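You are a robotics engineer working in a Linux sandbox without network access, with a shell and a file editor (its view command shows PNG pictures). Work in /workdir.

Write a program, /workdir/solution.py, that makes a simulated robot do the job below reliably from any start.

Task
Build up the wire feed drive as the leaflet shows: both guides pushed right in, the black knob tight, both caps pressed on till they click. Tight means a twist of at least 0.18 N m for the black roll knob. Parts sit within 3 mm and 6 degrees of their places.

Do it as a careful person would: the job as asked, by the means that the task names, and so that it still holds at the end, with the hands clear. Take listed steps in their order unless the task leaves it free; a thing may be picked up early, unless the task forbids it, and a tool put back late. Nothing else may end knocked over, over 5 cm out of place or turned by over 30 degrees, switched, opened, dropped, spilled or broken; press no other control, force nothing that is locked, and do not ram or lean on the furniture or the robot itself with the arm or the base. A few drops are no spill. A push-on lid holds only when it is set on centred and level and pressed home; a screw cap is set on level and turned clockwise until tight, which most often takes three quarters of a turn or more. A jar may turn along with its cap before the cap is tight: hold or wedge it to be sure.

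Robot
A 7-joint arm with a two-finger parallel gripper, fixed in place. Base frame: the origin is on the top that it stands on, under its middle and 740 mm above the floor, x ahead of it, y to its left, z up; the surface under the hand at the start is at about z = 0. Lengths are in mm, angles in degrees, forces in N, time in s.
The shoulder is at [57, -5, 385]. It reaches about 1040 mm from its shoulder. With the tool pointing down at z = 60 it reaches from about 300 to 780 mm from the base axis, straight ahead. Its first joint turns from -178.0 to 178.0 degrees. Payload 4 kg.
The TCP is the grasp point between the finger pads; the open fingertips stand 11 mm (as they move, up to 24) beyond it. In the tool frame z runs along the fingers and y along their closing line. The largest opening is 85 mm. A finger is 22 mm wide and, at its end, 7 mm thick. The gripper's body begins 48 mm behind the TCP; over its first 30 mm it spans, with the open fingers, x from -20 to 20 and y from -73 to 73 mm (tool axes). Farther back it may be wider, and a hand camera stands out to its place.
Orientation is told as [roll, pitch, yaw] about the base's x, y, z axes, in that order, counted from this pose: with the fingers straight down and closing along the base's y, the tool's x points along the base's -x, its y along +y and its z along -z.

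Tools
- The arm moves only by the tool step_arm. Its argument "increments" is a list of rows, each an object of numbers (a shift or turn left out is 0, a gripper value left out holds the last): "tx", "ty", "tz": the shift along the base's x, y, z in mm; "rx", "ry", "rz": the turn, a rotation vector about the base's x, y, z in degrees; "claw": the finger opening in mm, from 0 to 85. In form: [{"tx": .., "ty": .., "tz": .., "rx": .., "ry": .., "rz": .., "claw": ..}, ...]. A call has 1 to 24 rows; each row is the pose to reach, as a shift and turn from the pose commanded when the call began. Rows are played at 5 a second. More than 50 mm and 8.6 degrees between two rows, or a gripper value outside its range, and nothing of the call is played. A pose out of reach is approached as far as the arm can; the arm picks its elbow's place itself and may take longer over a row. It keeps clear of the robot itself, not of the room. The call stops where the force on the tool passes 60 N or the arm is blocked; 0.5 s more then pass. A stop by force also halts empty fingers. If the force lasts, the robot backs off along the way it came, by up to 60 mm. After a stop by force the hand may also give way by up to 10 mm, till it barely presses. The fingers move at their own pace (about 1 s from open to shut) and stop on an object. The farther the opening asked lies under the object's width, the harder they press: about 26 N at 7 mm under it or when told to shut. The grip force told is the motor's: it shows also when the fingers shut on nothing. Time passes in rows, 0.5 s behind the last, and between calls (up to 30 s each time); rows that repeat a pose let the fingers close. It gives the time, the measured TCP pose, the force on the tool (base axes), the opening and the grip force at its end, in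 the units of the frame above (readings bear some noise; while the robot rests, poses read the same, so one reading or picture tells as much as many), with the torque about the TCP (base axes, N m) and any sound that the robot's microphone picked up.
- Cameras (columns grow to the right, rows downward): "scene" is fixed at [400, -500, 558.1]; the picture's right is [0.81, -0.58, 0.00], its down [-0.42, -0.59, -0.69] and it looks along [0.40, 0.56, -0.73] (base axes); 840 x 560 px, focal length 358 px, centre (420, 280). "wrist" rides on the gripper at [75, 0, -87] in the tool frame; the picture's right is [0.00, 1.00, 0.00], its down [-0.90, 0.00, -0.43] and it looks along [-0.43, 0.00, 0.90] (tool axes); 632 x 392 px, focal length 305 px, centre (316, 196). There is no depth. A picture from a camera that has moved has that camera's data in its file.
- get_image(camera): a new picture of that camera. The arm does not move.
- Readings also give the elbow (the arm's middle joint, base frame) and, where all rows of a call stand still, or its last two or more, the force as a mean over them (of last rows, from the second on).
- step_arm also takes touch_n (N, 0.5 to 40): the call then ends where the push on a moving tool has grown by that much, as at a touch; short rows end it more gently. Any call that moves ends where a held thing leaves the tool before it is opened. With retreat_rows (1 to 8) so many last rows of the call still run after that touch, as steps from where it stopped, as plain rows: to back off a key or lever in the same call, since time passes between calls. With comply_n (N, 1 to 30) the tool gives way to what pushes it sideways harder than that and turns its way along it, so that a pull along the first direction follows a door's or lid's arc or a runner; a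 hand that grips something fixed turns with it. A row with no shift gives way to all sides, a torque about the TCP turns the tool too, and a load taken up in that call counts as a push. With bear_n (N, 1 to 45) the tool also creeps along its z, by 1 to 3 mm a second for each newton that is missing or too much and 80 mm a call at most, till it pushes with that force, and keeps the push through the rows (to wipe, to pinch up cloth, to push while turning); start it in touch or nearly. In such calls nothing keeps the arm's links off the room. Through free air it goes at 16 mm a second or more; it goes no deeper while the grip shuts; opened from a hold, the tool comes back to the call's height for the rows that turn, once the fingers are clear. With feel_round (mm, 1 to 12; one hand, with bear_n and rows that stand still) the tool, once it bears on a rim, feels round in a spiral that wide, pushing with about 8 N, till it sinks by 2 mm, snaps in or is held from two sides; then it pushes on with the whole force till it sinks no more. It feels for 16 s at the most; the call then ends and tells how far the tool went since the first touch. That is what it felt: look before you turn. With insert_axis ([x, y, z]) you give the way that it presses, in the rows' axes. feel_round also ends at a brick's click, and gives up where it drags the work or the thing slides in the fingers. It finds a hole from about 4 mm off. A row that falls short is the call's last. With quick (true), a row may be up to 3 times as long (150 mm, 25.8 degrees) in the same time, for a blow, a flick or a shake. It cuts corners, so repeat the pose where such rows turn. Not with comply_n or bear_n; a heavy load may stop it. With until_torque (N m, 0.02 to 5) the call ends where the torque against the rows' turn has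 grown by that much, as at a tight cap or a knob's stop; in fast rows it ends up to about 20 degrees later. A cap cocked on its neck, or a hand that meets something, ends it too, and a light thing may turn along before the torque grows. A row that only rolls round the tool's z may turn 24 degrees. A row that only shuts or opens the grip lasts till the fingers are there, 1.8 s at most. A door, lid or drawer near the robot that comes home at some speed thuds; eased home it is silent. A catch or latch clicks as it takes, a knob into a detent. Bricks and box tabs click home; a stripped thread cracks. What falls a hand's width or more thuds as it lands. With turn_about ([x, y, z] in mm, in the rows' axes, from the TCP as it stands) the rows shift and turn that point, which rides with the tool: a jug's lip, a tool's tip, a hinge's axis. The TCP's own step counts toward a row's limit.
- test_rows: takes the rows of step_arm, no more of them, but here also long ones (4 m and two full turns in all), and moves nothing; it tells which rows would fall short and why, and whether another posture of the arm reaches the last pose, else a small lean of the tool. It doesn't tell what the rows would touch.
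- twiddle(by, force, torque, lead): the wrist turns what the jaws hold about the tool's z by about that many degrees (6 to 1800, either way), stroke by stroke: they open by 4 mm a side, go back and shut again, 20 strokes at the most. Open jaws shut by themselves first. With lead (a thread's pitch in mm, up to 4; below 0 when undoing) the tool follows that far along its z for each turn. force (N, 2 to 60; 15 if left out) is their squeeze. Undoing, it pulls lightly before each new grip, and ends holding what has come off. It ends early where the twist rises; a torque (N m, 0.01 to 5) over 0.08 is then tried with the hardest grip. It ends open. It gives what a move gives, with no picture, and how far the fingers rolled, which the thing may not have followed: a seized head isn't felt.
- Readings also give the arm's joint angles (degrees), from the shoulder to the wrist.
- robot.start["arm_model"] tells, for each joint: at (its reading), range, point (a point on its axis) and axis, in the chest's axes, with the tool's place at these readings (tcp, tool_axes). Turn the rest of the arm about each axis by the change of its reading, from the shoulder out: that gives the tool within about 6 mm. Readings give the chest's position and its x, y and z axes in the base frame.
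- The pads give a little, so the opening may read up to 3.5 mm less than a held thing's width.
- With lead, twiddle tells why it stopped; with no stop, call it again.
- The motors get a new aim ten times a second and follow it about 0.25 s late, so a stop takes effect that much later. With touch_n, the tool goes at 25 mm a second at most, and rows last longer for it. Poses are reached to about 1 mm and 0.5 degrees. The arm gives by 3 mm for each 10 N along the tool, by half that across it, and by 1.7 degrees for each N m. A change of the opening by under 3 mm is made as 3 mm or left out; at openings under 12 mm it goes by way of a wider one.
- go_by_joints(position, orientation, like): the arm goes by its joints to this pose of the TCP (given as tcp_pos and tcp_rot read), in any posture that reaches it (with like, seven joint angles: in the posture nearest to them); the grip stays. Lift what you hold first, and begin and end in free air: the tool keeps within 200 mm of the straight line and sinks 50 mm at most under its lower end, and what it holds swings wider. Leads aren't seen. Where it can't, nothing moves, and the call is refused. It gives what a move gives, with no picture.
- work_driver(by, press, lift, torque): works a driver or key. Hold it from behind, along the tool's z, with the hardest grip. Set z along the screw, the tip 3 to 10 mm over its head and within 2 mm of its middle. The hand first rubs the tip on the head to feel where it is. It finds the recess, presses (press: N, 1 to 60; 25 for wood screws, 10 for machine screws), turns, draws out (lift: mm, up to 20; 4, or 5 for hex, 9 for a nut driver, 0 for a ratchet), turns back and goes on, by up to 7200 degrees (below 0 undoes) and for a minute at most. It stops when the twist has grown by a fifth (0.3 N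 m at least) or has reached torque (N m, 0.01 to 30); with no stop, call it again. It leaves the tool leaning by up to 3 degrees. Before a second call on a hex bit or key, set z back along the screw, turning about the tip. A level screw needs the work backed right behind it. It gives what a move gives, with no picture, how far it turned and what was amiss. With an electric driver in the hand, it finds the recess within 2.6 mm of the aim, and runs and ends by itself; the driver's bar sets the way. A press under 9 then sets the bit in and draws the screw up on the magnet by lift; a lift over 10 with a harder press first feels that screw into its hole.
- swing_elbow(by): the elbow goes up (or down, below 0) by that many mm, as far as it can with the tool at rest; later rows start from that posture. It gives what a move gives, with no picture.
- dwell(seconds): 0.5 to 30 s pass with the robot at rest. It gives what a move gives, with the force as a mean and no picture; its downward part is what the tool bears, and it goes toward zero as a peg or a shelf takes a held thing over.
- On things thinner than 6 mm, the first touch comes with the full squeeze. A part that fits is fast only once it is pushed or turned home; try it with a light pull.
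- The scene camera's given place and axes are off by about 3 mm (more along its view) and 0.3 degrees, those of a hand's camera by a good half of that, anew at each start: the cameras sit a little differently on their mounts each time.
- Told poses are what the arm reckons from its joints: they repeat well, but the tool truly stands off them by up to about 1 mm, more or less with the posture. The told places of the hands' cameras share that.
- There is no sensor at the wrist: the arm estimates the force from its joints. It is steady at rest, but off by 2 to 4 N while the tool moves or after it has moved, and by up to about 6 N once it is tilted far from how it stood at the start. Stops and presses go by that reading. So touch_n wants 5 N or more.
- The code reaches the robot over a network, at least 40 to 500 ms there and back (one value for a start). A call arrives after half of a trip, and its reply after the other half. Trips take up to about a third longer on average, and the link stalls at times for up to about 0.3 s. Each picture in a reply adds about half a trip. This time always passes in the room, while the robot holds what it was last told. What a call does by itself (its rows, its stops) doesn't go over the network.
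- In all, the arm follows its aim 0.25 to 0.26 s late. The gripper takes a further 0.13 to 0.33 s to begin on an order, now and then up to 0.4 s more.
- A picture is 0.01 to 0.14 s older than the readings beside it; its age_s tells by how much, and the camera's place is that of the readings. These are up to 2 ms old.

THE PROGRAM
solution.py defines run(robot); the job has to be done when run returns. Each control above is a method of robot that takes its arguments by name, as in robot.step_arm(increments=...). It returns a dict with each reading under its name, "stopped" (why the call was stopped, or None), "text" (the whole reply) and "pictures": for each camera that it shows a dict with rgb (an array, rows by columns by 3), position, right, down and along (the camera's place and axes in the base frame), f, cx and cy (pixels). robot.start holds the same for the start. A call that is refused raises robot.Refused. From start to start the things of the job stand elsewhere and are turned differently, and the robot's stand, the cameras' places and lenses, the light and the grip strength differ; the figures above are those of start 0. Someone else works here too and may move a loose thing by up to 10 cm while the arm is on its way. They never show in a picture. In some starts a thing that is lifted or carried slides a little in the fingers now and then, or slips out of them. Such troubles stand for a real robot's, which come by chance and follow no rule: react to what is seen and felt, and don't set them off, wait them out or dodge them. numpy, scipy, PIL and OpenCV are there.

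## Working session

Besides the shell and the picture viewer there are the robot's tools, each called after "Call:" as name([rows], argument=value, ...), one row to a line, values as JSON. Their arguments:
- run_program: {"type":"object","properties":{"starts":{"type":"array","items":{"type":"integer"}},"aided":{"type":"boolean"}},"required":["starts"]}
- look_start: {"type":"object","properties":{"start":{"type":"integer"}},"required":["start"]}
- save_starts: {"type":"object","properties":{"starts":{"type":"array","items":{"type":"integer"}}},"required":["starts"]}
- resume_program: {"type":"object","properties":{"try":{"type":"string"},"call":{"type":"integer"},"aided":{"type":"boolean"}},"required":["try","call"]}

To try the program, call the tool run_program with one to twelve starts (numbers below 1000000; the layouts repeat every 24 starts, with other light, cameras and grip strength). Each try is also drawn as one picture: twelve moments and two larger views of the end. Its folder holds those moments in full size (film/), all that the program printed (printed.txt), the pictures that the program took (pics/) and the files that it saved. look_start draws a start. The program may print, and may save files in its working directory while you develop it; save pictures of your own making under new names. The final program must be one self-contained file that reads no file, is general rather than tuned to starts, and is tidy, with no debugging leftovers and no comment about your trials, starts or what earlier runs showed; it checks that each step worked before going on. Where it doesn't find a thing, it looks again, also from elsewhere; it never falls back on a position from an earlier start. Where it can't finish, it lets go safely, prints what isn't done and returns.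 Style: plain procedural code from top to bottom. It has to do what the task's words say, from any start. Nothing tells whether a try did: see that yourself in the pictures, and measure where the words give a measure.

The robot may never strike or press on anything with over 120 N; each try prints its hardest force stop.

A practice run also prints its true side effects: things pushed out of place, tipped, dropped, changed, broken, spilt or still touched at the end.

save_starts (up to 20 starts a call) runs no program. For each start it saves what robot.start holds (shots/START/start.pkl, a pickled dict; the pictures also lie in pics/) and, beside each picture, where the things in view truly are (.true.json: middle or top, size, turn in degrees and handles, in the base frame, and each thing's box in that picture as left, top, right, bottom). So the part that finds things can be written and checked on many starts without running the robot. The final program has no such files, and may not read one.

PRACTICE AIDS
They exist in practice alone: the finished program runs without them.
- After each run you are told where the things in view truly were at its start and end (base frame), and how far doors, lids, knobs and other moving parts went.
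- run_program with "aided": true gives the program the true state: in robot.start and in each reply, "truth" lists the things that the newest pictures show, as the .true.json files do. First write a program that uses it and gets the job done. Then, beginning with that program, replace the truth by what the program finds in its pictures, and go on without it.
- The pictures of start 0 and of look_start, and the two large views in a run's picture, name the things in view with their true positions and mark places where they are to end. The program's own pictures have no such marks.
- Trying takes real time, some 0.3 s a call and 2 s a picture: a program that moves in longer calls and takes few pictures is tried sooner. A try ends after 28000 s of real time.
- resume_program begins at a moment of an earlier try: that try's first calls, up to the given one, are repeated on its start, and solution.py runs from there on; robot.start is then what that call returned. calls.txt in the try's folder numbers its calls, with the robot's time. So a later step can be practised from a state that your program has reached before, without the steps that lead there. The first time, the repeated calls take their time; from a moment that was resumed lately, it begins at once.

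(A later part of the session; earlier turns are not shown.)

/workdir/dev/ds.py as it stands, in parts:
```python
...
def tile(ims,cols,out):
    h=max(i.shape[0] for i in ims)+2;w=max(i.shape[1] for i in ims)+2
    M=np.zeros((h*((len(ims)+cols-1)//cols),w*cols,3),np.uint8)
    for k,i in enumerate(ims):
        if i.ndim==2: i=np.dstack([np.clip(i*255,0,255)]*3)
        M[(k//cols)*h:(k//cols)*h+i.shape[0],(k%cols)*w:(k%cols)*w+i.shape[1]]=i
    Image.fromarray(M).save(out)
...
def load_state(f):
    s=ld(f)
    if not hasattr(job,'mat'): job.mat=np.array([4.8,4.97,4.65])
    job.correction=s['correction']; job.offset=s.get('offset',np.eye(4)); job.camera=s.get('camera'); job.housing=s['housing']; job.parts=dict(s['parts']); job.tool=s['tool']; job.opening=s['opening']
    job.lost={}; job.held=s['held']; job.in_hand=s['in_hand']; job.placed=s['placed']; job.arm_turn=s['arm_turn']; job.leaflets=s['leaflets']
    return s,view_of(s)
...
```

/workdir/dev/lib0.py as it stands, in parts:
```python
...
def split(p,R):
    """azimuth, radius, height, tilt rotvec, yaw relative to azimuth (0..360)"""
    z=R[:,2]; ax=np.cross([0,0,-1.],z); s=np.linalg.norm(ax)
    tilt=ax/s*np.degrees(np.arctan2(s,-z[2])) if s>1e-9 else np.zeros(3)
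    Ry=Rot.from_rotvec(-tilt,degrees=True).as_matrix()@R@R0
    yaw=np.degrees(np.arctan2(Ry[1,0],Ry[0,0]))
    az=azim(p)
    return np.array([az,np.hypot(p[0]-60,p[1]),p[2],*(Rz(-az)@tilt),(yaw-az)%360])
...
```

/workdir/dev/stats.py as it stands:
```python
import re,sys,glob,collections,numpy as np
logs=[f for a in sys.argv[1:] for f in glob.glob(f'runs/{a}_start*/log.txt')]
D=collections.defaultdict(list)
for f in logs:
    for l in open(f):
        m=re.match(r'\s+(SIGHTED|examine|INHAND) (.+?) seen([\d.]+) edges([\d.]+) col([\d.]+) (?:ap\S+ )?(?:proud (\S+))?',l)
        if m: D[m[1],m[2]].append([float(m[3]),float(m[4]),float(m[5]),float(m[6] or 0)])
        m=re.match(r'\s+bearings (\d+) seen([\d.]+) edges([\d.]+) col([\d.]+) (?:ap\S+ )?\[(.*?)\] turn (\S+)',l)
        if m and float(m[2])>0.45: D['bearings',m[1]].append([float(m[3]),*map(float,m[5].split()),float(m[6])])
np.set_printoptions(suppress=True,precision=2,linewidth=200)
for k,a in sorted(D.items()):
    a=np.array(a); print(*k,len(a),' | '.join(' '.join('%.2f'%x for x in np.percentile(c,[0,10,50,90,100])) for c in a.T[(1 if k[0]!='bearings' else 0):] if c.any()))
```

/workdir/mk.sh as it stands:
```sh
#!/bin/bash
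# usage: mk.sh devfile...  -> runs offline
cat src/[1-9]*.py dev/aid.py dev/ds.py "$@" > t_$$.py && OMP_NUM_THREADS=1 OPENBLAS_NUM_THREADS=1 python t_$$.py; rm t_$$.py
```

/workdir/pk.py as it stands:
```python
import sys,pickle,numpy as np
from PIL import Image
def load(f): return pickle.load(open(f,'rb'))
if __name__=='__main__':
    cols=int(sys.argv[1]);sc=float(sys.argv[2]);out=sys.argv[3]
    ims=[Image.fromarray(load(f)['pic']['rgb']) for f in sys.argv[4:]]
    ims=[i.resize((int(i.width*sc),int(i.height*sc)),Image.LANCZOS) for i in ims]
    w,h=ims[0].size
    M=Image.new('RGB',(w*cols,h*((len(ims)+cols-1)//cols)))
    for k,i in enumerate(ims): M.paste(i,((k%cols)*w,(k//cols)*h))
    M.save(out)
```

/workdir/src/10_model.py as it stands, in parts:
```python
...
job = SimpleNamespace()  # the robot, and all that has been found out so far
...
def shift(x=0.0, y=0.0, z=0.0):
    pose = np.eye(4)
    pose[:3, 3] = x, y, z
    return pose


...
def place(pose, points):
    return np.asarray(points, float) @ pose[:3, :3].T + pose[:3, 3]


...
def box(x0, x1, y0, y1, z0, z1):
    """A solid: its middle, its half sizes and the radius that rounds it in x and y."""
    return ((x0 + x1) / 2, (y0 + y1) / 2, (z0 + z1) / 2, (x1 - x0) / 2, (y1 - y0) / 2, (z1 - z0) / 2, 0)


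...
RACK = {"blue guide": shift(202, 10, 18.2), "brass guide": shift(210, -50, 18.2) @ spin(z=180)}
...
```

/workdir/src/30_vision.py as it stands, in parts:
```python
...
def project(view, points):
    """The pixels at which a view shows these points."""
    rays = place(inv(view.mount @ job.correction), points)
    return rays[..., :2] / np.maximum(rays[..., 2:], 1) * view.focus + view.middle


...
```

```bash
cd /workdir && awk '/MOUNT pressure roller/{c++} c>=1 && c<=3' runs/028_start54/log.txt | cut -c1-250 | head -50; python dev/stats.py 028 | tail -40
```

```text
MOUNT pressure roller t790 cpu49
STRAIGHTEN_ARM t790 cpu49
TAKE pressure roller t790 cpu49
  grip tier=0 turn45 w30 tilt0 room10.2 open44 at [217.7, 115.1, -0.1] slant0
  look p045 t799.2 H[219.4, 117.1, 80.9] F[-0.2, -0.1, -0.6] w44.5  
  examine pressure roller seen1.00 edges0.86 col0.91 ap1.00 moved [0.1 0.6] 0 TRUE [218.5, 115.7, 5.9] tool[1.6, -0.4, 75.0] yaw61 tilt0
    move {'touch_n': 8} to [220.3, 118.2, 26.2] t804.3 H[220.5, 117.9, 26.1] F[0.8, -0.2, 0.8] w44.5  
    move {} to [220.3, 118.2, 61.2] t808.2 H[220.5, 118.0, 61.9] F[0.9, -0.4, 0.8] w0.0  stopped in row 4: the held thing left the tool; the commanded pose is 
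!!!! pressure roller: it slipped out of the fingers
STATE 8 t 808.2
MOUNT pressure roller t808 cpu51
STRAIGHTEN_ARM t808 cpu51
SEARCH pressure roller t808 cpu51
  look p046 t823.7 H[218.2, 85.5, 158.8] F[-0.5, -1.1, 0.2] w85.0  
  DROPPED pressure roller from [218.1, 115.5, 35.7] TRUE [213.5, 119.2, 5.9] tool[-35.4, -4.7, 152.5] yaw63 tilt0
  sightings pressure roller 1 [([213.3, 119.4, 0.0], 0, 'seen1.00 edges0.87 col0.98 ap1.00'), ([208.1, 123.7, 14.7], 90, 'seen1.00 edges0.57 col0.95 ap0.56'), ([219.8, 123.3, 14.7], 90, 'seen1.00 edges0.58 col0.94 ap0.55')] TRUE [213.5, 119.2, 5.9] t
  look p047 t827.5 H[213.7, 89.7, 104.5] F[1.4, -0.2, 2.5] w85.0  
  look p048 t857.9 H[208.1, 84.1, 103.0] F[1.2, 0.3, 1.1] w85.0  
  sightings pressure roller 2 [([213.8, 119.6, -0.1], 0, 'seen1.00 edges0.85 col0.94 ap1.00'), ([217.8, 113.6, 14.6], 90, 'seen1.00 edges0.52 col0.93 ap0.67'), ([220.2, 115.4, 14.6], 90, 'seen1.00 edges0.43 col0.94 ap0.68')] TRUE [213.5, 119.2, 5.9] 
TAKE pressure roller t858 cpu56
  grip tier=0 turn255 w30 tilt0 room16.8 open44 at [213.8, 119.6, -0.1] slant0
  look p049 t872.9 H[216.8, 121.2, 81.1] F[0.8, 0.2, 0.4] w44.9  
  examine pressure roller seen1.00 edges0.85 col0.92 ap1.00 moved [-0.1  0.4] 0 TRUE [213.5, 119.2, 5.9] tool[3.9, -0.1, 75.2] yaw63 tilt0
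    move {'touch_n': 8} to [216.6, 121.0, 26.2] t877.9 H[216.2, 121.0, 26.3] F[-0.4, -0.6, 1.4] w44.5  
PUT_ON_PIN pressure roller t881 cpu58
    swing FAILED from [-11, 50, -1, 105, 2, 25, 84] to [19, 44, 0, 136, -3, -1, 59] [216.3, -125.0, 61.6] at [15, 45, 0, 132, -4, 3, 65] [-0.1  0.1 -0. ] t884.0 H[204.4, -93.8, 57.6] F[1.4, 0.5, 0.3] w0.0  the held thing left the tool; the commanded 
!!!! pressure roller: it slipped out of the fingers
STATE 9 t 884.0
MOUNT pressure roller t884 cpu58
STRAIGHTEN_ARM t884 cpu58
SEARCH pressure roller t884 cpu58
  look p050 t899.0 H[201.9, -125.6, 158.5] F[0.9, 0.9, 1.2] w85.0  
  DROPPED pressure roller from [201.6, -95.3, 31.2] TRUE [197.5, -17.3, 9.9] tool[33.4, -4.6, 180.8] yaw75 tilt0
  sightings pressure roller 1 [] TRUE [197.5, -17.3, 9.9] tool[33.4, -4.6, 180.8] yaw75 tilt0
  look p051 t916.2 H[201.4, -65.2, 198.7] F[0.7, 0.2, -1.5] w85.0  
  sightings pressure roller 1 [] TRUE [197.5, -17.3, 9.9] tool[-124.6, 3.6, 149.8] yaw75 tilt0
  look p052 t930.9 H[-129.6, 9.7, 218.7] F[-0.2, -0.7, 1.9] w85.0  
  sightings pressure roller 1 [([142.1, 27.7, 14.7], 90, 'seen0.61 edges0.52 col0.93 ap0.69'), ([142.3, 39.7, 14.7], 90, 'seen0.61 edges0.52 col0.92 ap0.69'), ([141.7, 31.7, 14.7], 90, 'seen0.60 edges0.30 col0.85 ap0.96')] TRUE [197.5, -17.3, 9.9] to
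  look p053 t946.7 H[172.6, 33.9, 112.8] F[0.0, -0.7, -0.2] w85.0  
  look p054 t964.5 H[175.5, 35.6, 112.4] F[0.0, -0.3, -0.4] w85.0  
  sightings pressure roller 2 [([128.7, 96.7, 14.6], 90, 'seen1.00 edges0.52 col0.99 ap0.46'), ([141.6, 96.4, 14.6], 90, 'seen1.00 edges0.43 col0.97 ap0.47'), ([140.1, 95.0, 14.6], 90, 'seen1.00 edges0.31 col0.99 ap0.48')] TRUE [197.5, -17.3, 9.9] to
TAKE pressure roller t964 cpu65
  grip tier=1 turn270 w30 tilt43 room-7.1 open37 at [128.7, 96.7, 14.6] slant90
!!!! pressure roller: the fingers can't get at it
STATE 10 t 964.5
INHAND black knob 12 0.51 0.52 0.67 0.71 0.74 | 0.98 0.99 0.99 1.00 1.00
INHAND blue guide 12 0.74 0.76 0.81 0.88 0.89 | 0.73 0.75 0.76 0.81 0.83
INHAND brass guide 12 0.63 0.68 0.73 0.81 0.81 | 0.75 0.78 0.81 0.84 0.85
INHAND drive roll 13 0.76 0.76 0.81 0.84 0.85 | 0.99 0.99 0.99 1.00 1.00
INHAND pressure arm 13 0.64 0.65 0.72 0.78 0.78 | 0.99 0.99 0.99 1.00 1.00
INHAND pressure roller 11 0.78 0.81 0.83 0.87 0.87 | 0.99 1.00 1.00 1.00 1.00
INHAND red cap 16 0.77 0.80 0.84 0.87 0.88 | 0.98 0.99 0.99 1.00 1.00
INHAND tensioner 11 0.53 0.55 0.71 0.76 0.76 | 0.89 0.89 0.91 0.92 0.92
INHAND yellow cap 14 0.76 0.81 0.83 0.86 0.89 | 0.91 0.91 0.92 0.94 0.94
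SIGHTED black knob 24 0.50 0.52 0.56 0.62 0.68 | 0.94 0.95 0.99 1.00 1.00 | -0.10 0.93 5.00 8.30 8.50
SIGHTED blue guide 24 0.48 0.50 0.52 0.55 0.56 | 0.84 0.84 0.85 0.87 0.87 | -0.30 -0.07 0.25 0.60 0.80
SIGHTED brass guide 24 0.32 0.36 0.39 0.42 0.45 | 0.80 0.82 0.83 0.84 0.85 | -0.30 -0.27 -0.05 0.30 0.40
SIGHTED drive roll 12 0.78 0.79 0.82 0.83 0.86 | 1.00 1.00 1.00 1.00 1.00 | 0.30 0.51 0.60 0.90 1.00
SIGHTED pressure arm 12 0.79 0.79 0.80 0.84 0.84 | 0.99 0.99 0.99 1.00 1.00 | 0.20 0.20 0.30 0.40 0.50
SIGHTED pressure roller 11 0.72 0.73 0.76 0.77 0.77 | 1.00 1.00 1.00 1.00 1.00 | 0.20 0.20 0.40 0.70 0.70
SIGHTED red cap 24 0.70 0.70 0.74 0.75 0.76 | 0.98 0.98 0.99 1.00 1.00 | 0.40 0.59 1.25 2.44 2.70
SIGHTED tensioner 11 0.63 0.68 0.75 0.79 0.79 | 0.92 0.92 0.92 0.92 0.93 | -1.00 -0.70 0.20 0.90 1.20
SIGHTED yellow cap 22 0.72 0.76 0.80 0.85 0.87 | 0.93 0.94 0.96 0.98 0.99 | 0.00 0.31 0.85 2.39 2.50
bearings 2 204 0.89 0.92 0.95 0.96 0.98 | -0.59 -0.24 0.01 0.27 0.58 | -0.68 -0.30 0.01 0.28 0.60 | -0.54 -0.26 0.01 0.29 0.78
bearings 7 131 0.45 0.52 0.64 0.77 0.83 | -0.99 -0.21 0.06 0.34 0.86
examine black knob 17 0.00 0.44 0.56 0.61 0.65 | 0.00 0.77 0.82 0.90 0.93
examine blue guide 12 0.80 0.83 0.85 0.89 0.91 | 0.87 0.89 0.91 0.91 0.92
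examine brass guide 16 0.68 0.70 0.73 0.79 0.81 | 0.89 0.90 0.91 0.93 0.97
examine drive roll 19 0.72 0.73 0.82 0.86 0.88 | 0.89 0.91 0.94 0.97 0.98
examine pressure arm 22 0.11 0.47 0.74 0.80 0.86 | 0.28 0.77 0.96 0.98 0.99
examine pressure roller 15 0.43 0.78 0.82 0.86 0.87 | 0.77 0.88 0.90 0.93 0.96
examine red cap 15 0.52 0.69 0.74 0.79 0.82 | 0.88 0.94 0.98 0.99 1.00
examine tensioner 18 0.52 0.58 0.61 0.67 0.71 | 0.68 0.72 0.79 0.85 0.86
examine yellow cap 18 0.73 0.76 0.79 0.83 0.88 | 0.86 0.93 1.00 1.00 1.00
```

```bash
cd /workdir && python pk.py 2 1.3 /tmp/a.png runs/028_start54/p050.pkl runs/028_start54/p051.pkl runs/028_start54/p053.pkl runs/028_start54/p052.pkl; grep -h DROPPED runs/02[3-8]*/log.txt | sed 's/tool\[[^]]*\]//' | cut -c11-120
```

```text
blue guide from [142.3, 7.7, 128.6] TRUE [285.3, -0.2, 8.1]  yaw-117 tilt90
pressure roller from [-136.7, -94.8, 35.7] TRUE [0.5, 14.9, 115.1]  yaw153 tilt180
pressure arm from [21.4, -299.7, 34.9] TRUE [24.6, -235.0, 20.2]  yaw103 tilt0
yellow cap from [78.9, -89.3, 34.6] TRUE [74.0, -92.8, 9.0]  yaw-161 tilt86
drive roll from [129.3, -142.2, 31.1] TRUE [129.0, -141.6, 6.0]  yaw-47 tilt0
tensioner from [-122.0, -171.6, 118.0] TRUE [-114.4, -127.0, 9.9]  yaw98 tilt90
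drive roll from [-136.7, -84.6, 111.1] TRUE [-159.0, -72.2, 6.0]  yaw12 tilt0
black knob from [-32.9, -100.4, 35.3] TRUE [-52.0, -80.1, 15.0]  yaw-157 tilt62
drive roll from [70.6, 93.3, 111.7] TRUE [67.2, 93.5, 6.0]  yaw4 tilt0
black knob from [-54.0, -110.9, 35.3] TRUE [-54.1, -111.4, 12.2]  yaw-114 tilt0
tensioner from [-110.5, -175.4, 35.2] TRUE [-152.2, -201.0, 9.9]  yaw122 tilt0
black knob from [-66.9, -134.2, 42.6] TRUE [-70.9, -131.2, 12.0]  yaw-84 tilt0
red cap from [-0.1, -79.6, 35.9] TRUE [53.1, -85.6, 10.9]  yaw70 tilt85
red cap from [-61.5, -151.6, 34.1] TRUE [-38.9, -76.7, 10.9]  yaw45 tilt85
pressure roller from [133.2, 55.7, 34.6] TRUE [140.1, 54.4, 5.7]  yaw-50 tilt0
pressure roller from [131.6, -96.1, 33.6] TRUE [0.1, 15.1, 116.7]  yaw94 tilt180
drive roll from [9.0, -107.3, 31.8] TRUE [12.2, -109.2, 6.0]  yaw37 tilt0
drive roll from [21.0, -111.5, 28.3] TRUE [21.2, -112.3, 6.0]  yaw147 tilt0
brass guide from [140.0, -20.1, 113.5] TRUE [269.2, -18.2, 8.2]  yaw108 tilt83
brass guide from [101.7, -119.3, 43.6] TRUE [96.7, -109.3, 8.2]  yaw10 tilt90
pressure roller from [-150.3, -126.0, 35.6] TRUE [-149.0, -126.6, 15.2]  yaw15 tilt90
pressure roller from [-135.9, -98.4, 49.4] TRUE [-155.8, -90.5, 6.2]  yaw-144 tilt0
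yellow cap from [23.2, -87.6, 33.1] TRUE [57.4, -77.2, 8.3]  yaw118 tilt0
tensioner from [45.8, -225.5, 29.1] TRUE [-3.0, -203.1, 10.2]  yaw49 tilt0
drive roll from [-167.3, -144.7, 34.0] TRUE [-170.0, -146.5, 6.0]  yaw85 tilt0
tensioner from [-220.6, -120.5, 30.2] TRUE [-173.9, -106.3, 9.7]  yaw-81 tilt0
tensioner from [-13.7, -185.0, 22.1] TRUE [-25.0, -129.8, 9.7]  yaw-29 tilt0
pressure arm from [-106.7, -98.7, 31.1] TRUE [-82.9, -107.2, 20.0]  yaw2 tilt0
yellow cap from [-1.9, -11.1, 122.5] TRUE [8.3, -327.4, 9.2]  yaw27 tilt86
yellow cap from [5.2, -195.1, 33.3] TRUE [-46.5, -192.4, 9.2]  yaw-114 tilt90
yellow cap from [-60.2, -190.0, 4.9] TRUE [-38.7, -204.4, 8.2]  yaw164 tilt0
pressure roller from [218.1, 115.5, 35.7] TRUE [213.5, 119.2, 5.9]  yaw63 tilt0
pressure roller from [201.6, -95.3, 31.2] TRUE [197.5, -17.3, 9.9]  yaw75 tilt0
brass guide from [140.8, -20.3, 53.5] TRUE [130.5, 6.0, 8.0]  yaw104 tilt90
pressure arm from [-86.1, -90.0, 34.1] TRUE [-37.2, -100.9, 19.9]  yaw-7 tilt0
```

View /tmp/a.png

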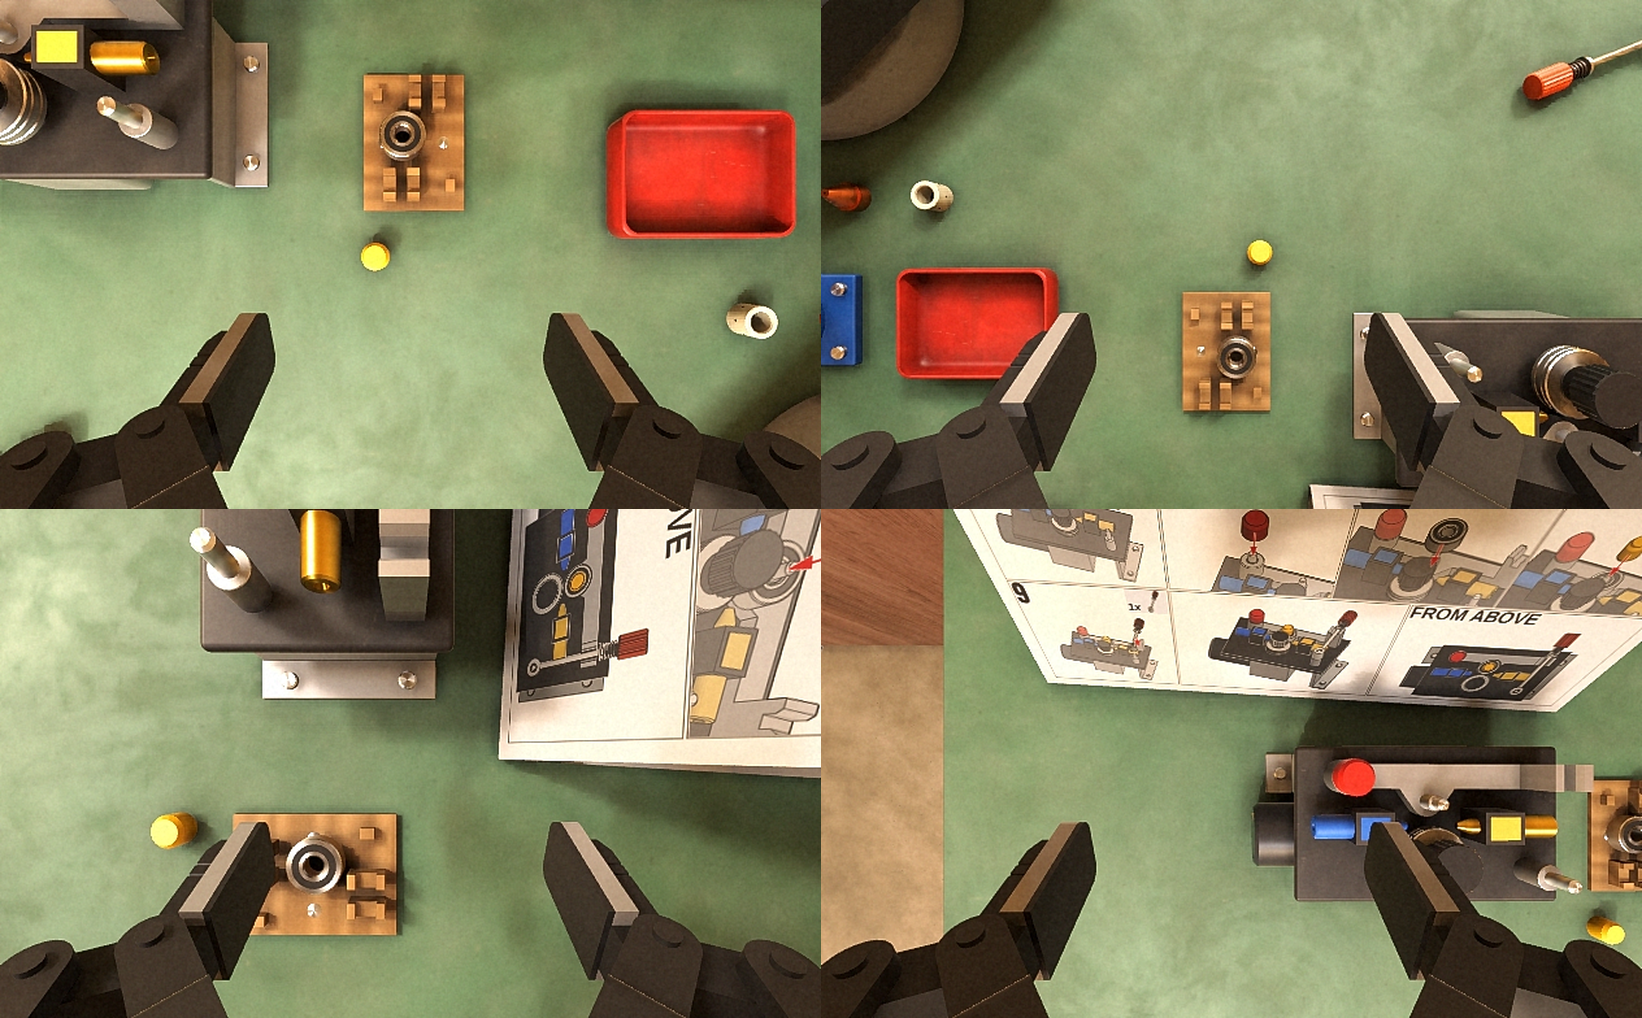

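```bash
cd /workdir && cat > dev/t24.py <<'E'
RK=[box(168,244,-67,27,0,4)]
for P in RACK.values():
    for b in eval(os.environ.get('B','[(1,9,-11.5,11.5,4,22),(18,26,-11.5,11.5,4,22),(-26,-18,-4,4,4,11)]')):
        c=place(P@shift(z=-18.2),[(b[0],b[2],b[4]),(b[1],b[3],b[5])]); RK.append(box(*np.sort(c,0).T.ravel()))
ims=[]
for f in os.environ['F'].split():
    s,v=load_state(f); c=project(v,place(job.housing,[206,-20,8])); zoom=float(os.environ.get('Z',3.4)); half=400/zoom/1.5
    M=np.array([[zoom,0,(half-c[0])*zoom],[0,zoom,(half-c[1])*zoom]],float)
    im=cv2.warpAffine(v.rgb,M,(int(2*half*zoom),int(2*half*zoom)),flags=cv2.INTER_CUBIC)
    for b in RK:
        m,h=np.array(b[:3]),np.array(b[3:6])
        for zz,col in ((1,(255,0,255)),(-1,(0,255,255))):
            p=project(v,place(job.housing,m+h*[[1,1,zz],[1,-1,zz],[-1,-1,zz],[-1,1,zz]]))@M[:,:2].T+M[:,2]
            cv2.polylines(im,[np.rint(p).astype(np.int32)],True,col,1)
    ims.append(im)
tile(ims,3,'/tmp/a.png')
E
grep -n "look p05[0-9]\|look p06[0-9]" runs/028_start54/log.txt | cut -c1-70 | head -20; F="runs/028_start54/p050.pkl runs/028_start54/p051.pkl runs/028_start54/p053.pkl runs/028_start54/p046.pkl runs/028_start54/p047.pkl runs/028_start54/p048.pkl" ./mk.sh dev/t24.py
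```

```text
253:  look p050 t899.0 H[201.9, -125.6, 158.5] F[0.9, 0.9, 1.2] w85.0 
256:  look p051 t916.2 H[201.4, -65.2, 198.7] F[0.7, 0.2, -1.5] w85.0 
258:  look p052 t930.9 H[-129.6, 9.7, 218.7] F[-0.2, -0.7, 1.9] w85.0 
260:  look p053 t946.7 H[172.6, 33.9, 112.8] F[0.0, -0.7, -0.2] w85.0 
261:  look p054 t964.5 H[175.5, 35.6, 112.4] F[0.0, -0.3, -0.4] w85.0 
270:  look p055 t982.4 H[128.9, 66.7, 158.6] F[0.5, 0.8, 1.5] w85.0  
272:  look p056 t986.1 H[128.3, 66.2, 199.2] F[-0.8, -1.0, 0.8] w85.0 
274:  look p057 t991.5 H[-130.0, 9.6, 219.1] F[0.6, 0.3, 1.8] w85.0  
276:  look p058 t1007.4 H[171.9, 34.0, 113.0] F[1.3, 1.3, 0.8] w85.0  
277:  look p059 t1025.2 H[175.3, 35.5, 112.7] F[-0.2, -2.4, -0.3] w85.
286:  look p060 t1043.0 H[128.7, 66.4, 158.6] F[-0.4, -0.8, 0.6] w85.0
288:  look p061 t1046.6 H[128.4, 66.8, 198.5] F[-0.6, -0.6, 0.7] w85.0
290:  look p062 t1051.7 H[-130.1, 9.8, 218.1] F[0.8, 1.1, 1.5] w85.0  
292:  look p063 t1067.5 H[172.2, 33.6, 113.5] F[0.7, -0.6, -0.5] w85.0
293:  look p064 t1085.2 H[175.1, 35.5, 112.3] F[-0.2, -0.5, 0.1] w85.0
302:  look p065 t1101.8 H[128.7, 66.1, 159.5] F[0.7, -0.4, 1.0] w85.0 
304:  look p066 t1105.3 H[128.8, 66.4, 199.0] F[-0.1, 1.2, 0.2] w85.0 
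306:  look p067 t1110.3 H[-130.2, 9.9, 218.1] F[-0.1, -0.5, 1.3] w85.0
308:  look p068 t1126.1 H[174.0, 28.1, 113.1] F[0.1, 0.3, 1.2] w85.0  
309:  look p069 t1143.9 H[176.7, 30.4, 112.3] F[0.5, -0.6, -0.7] w85.0
```

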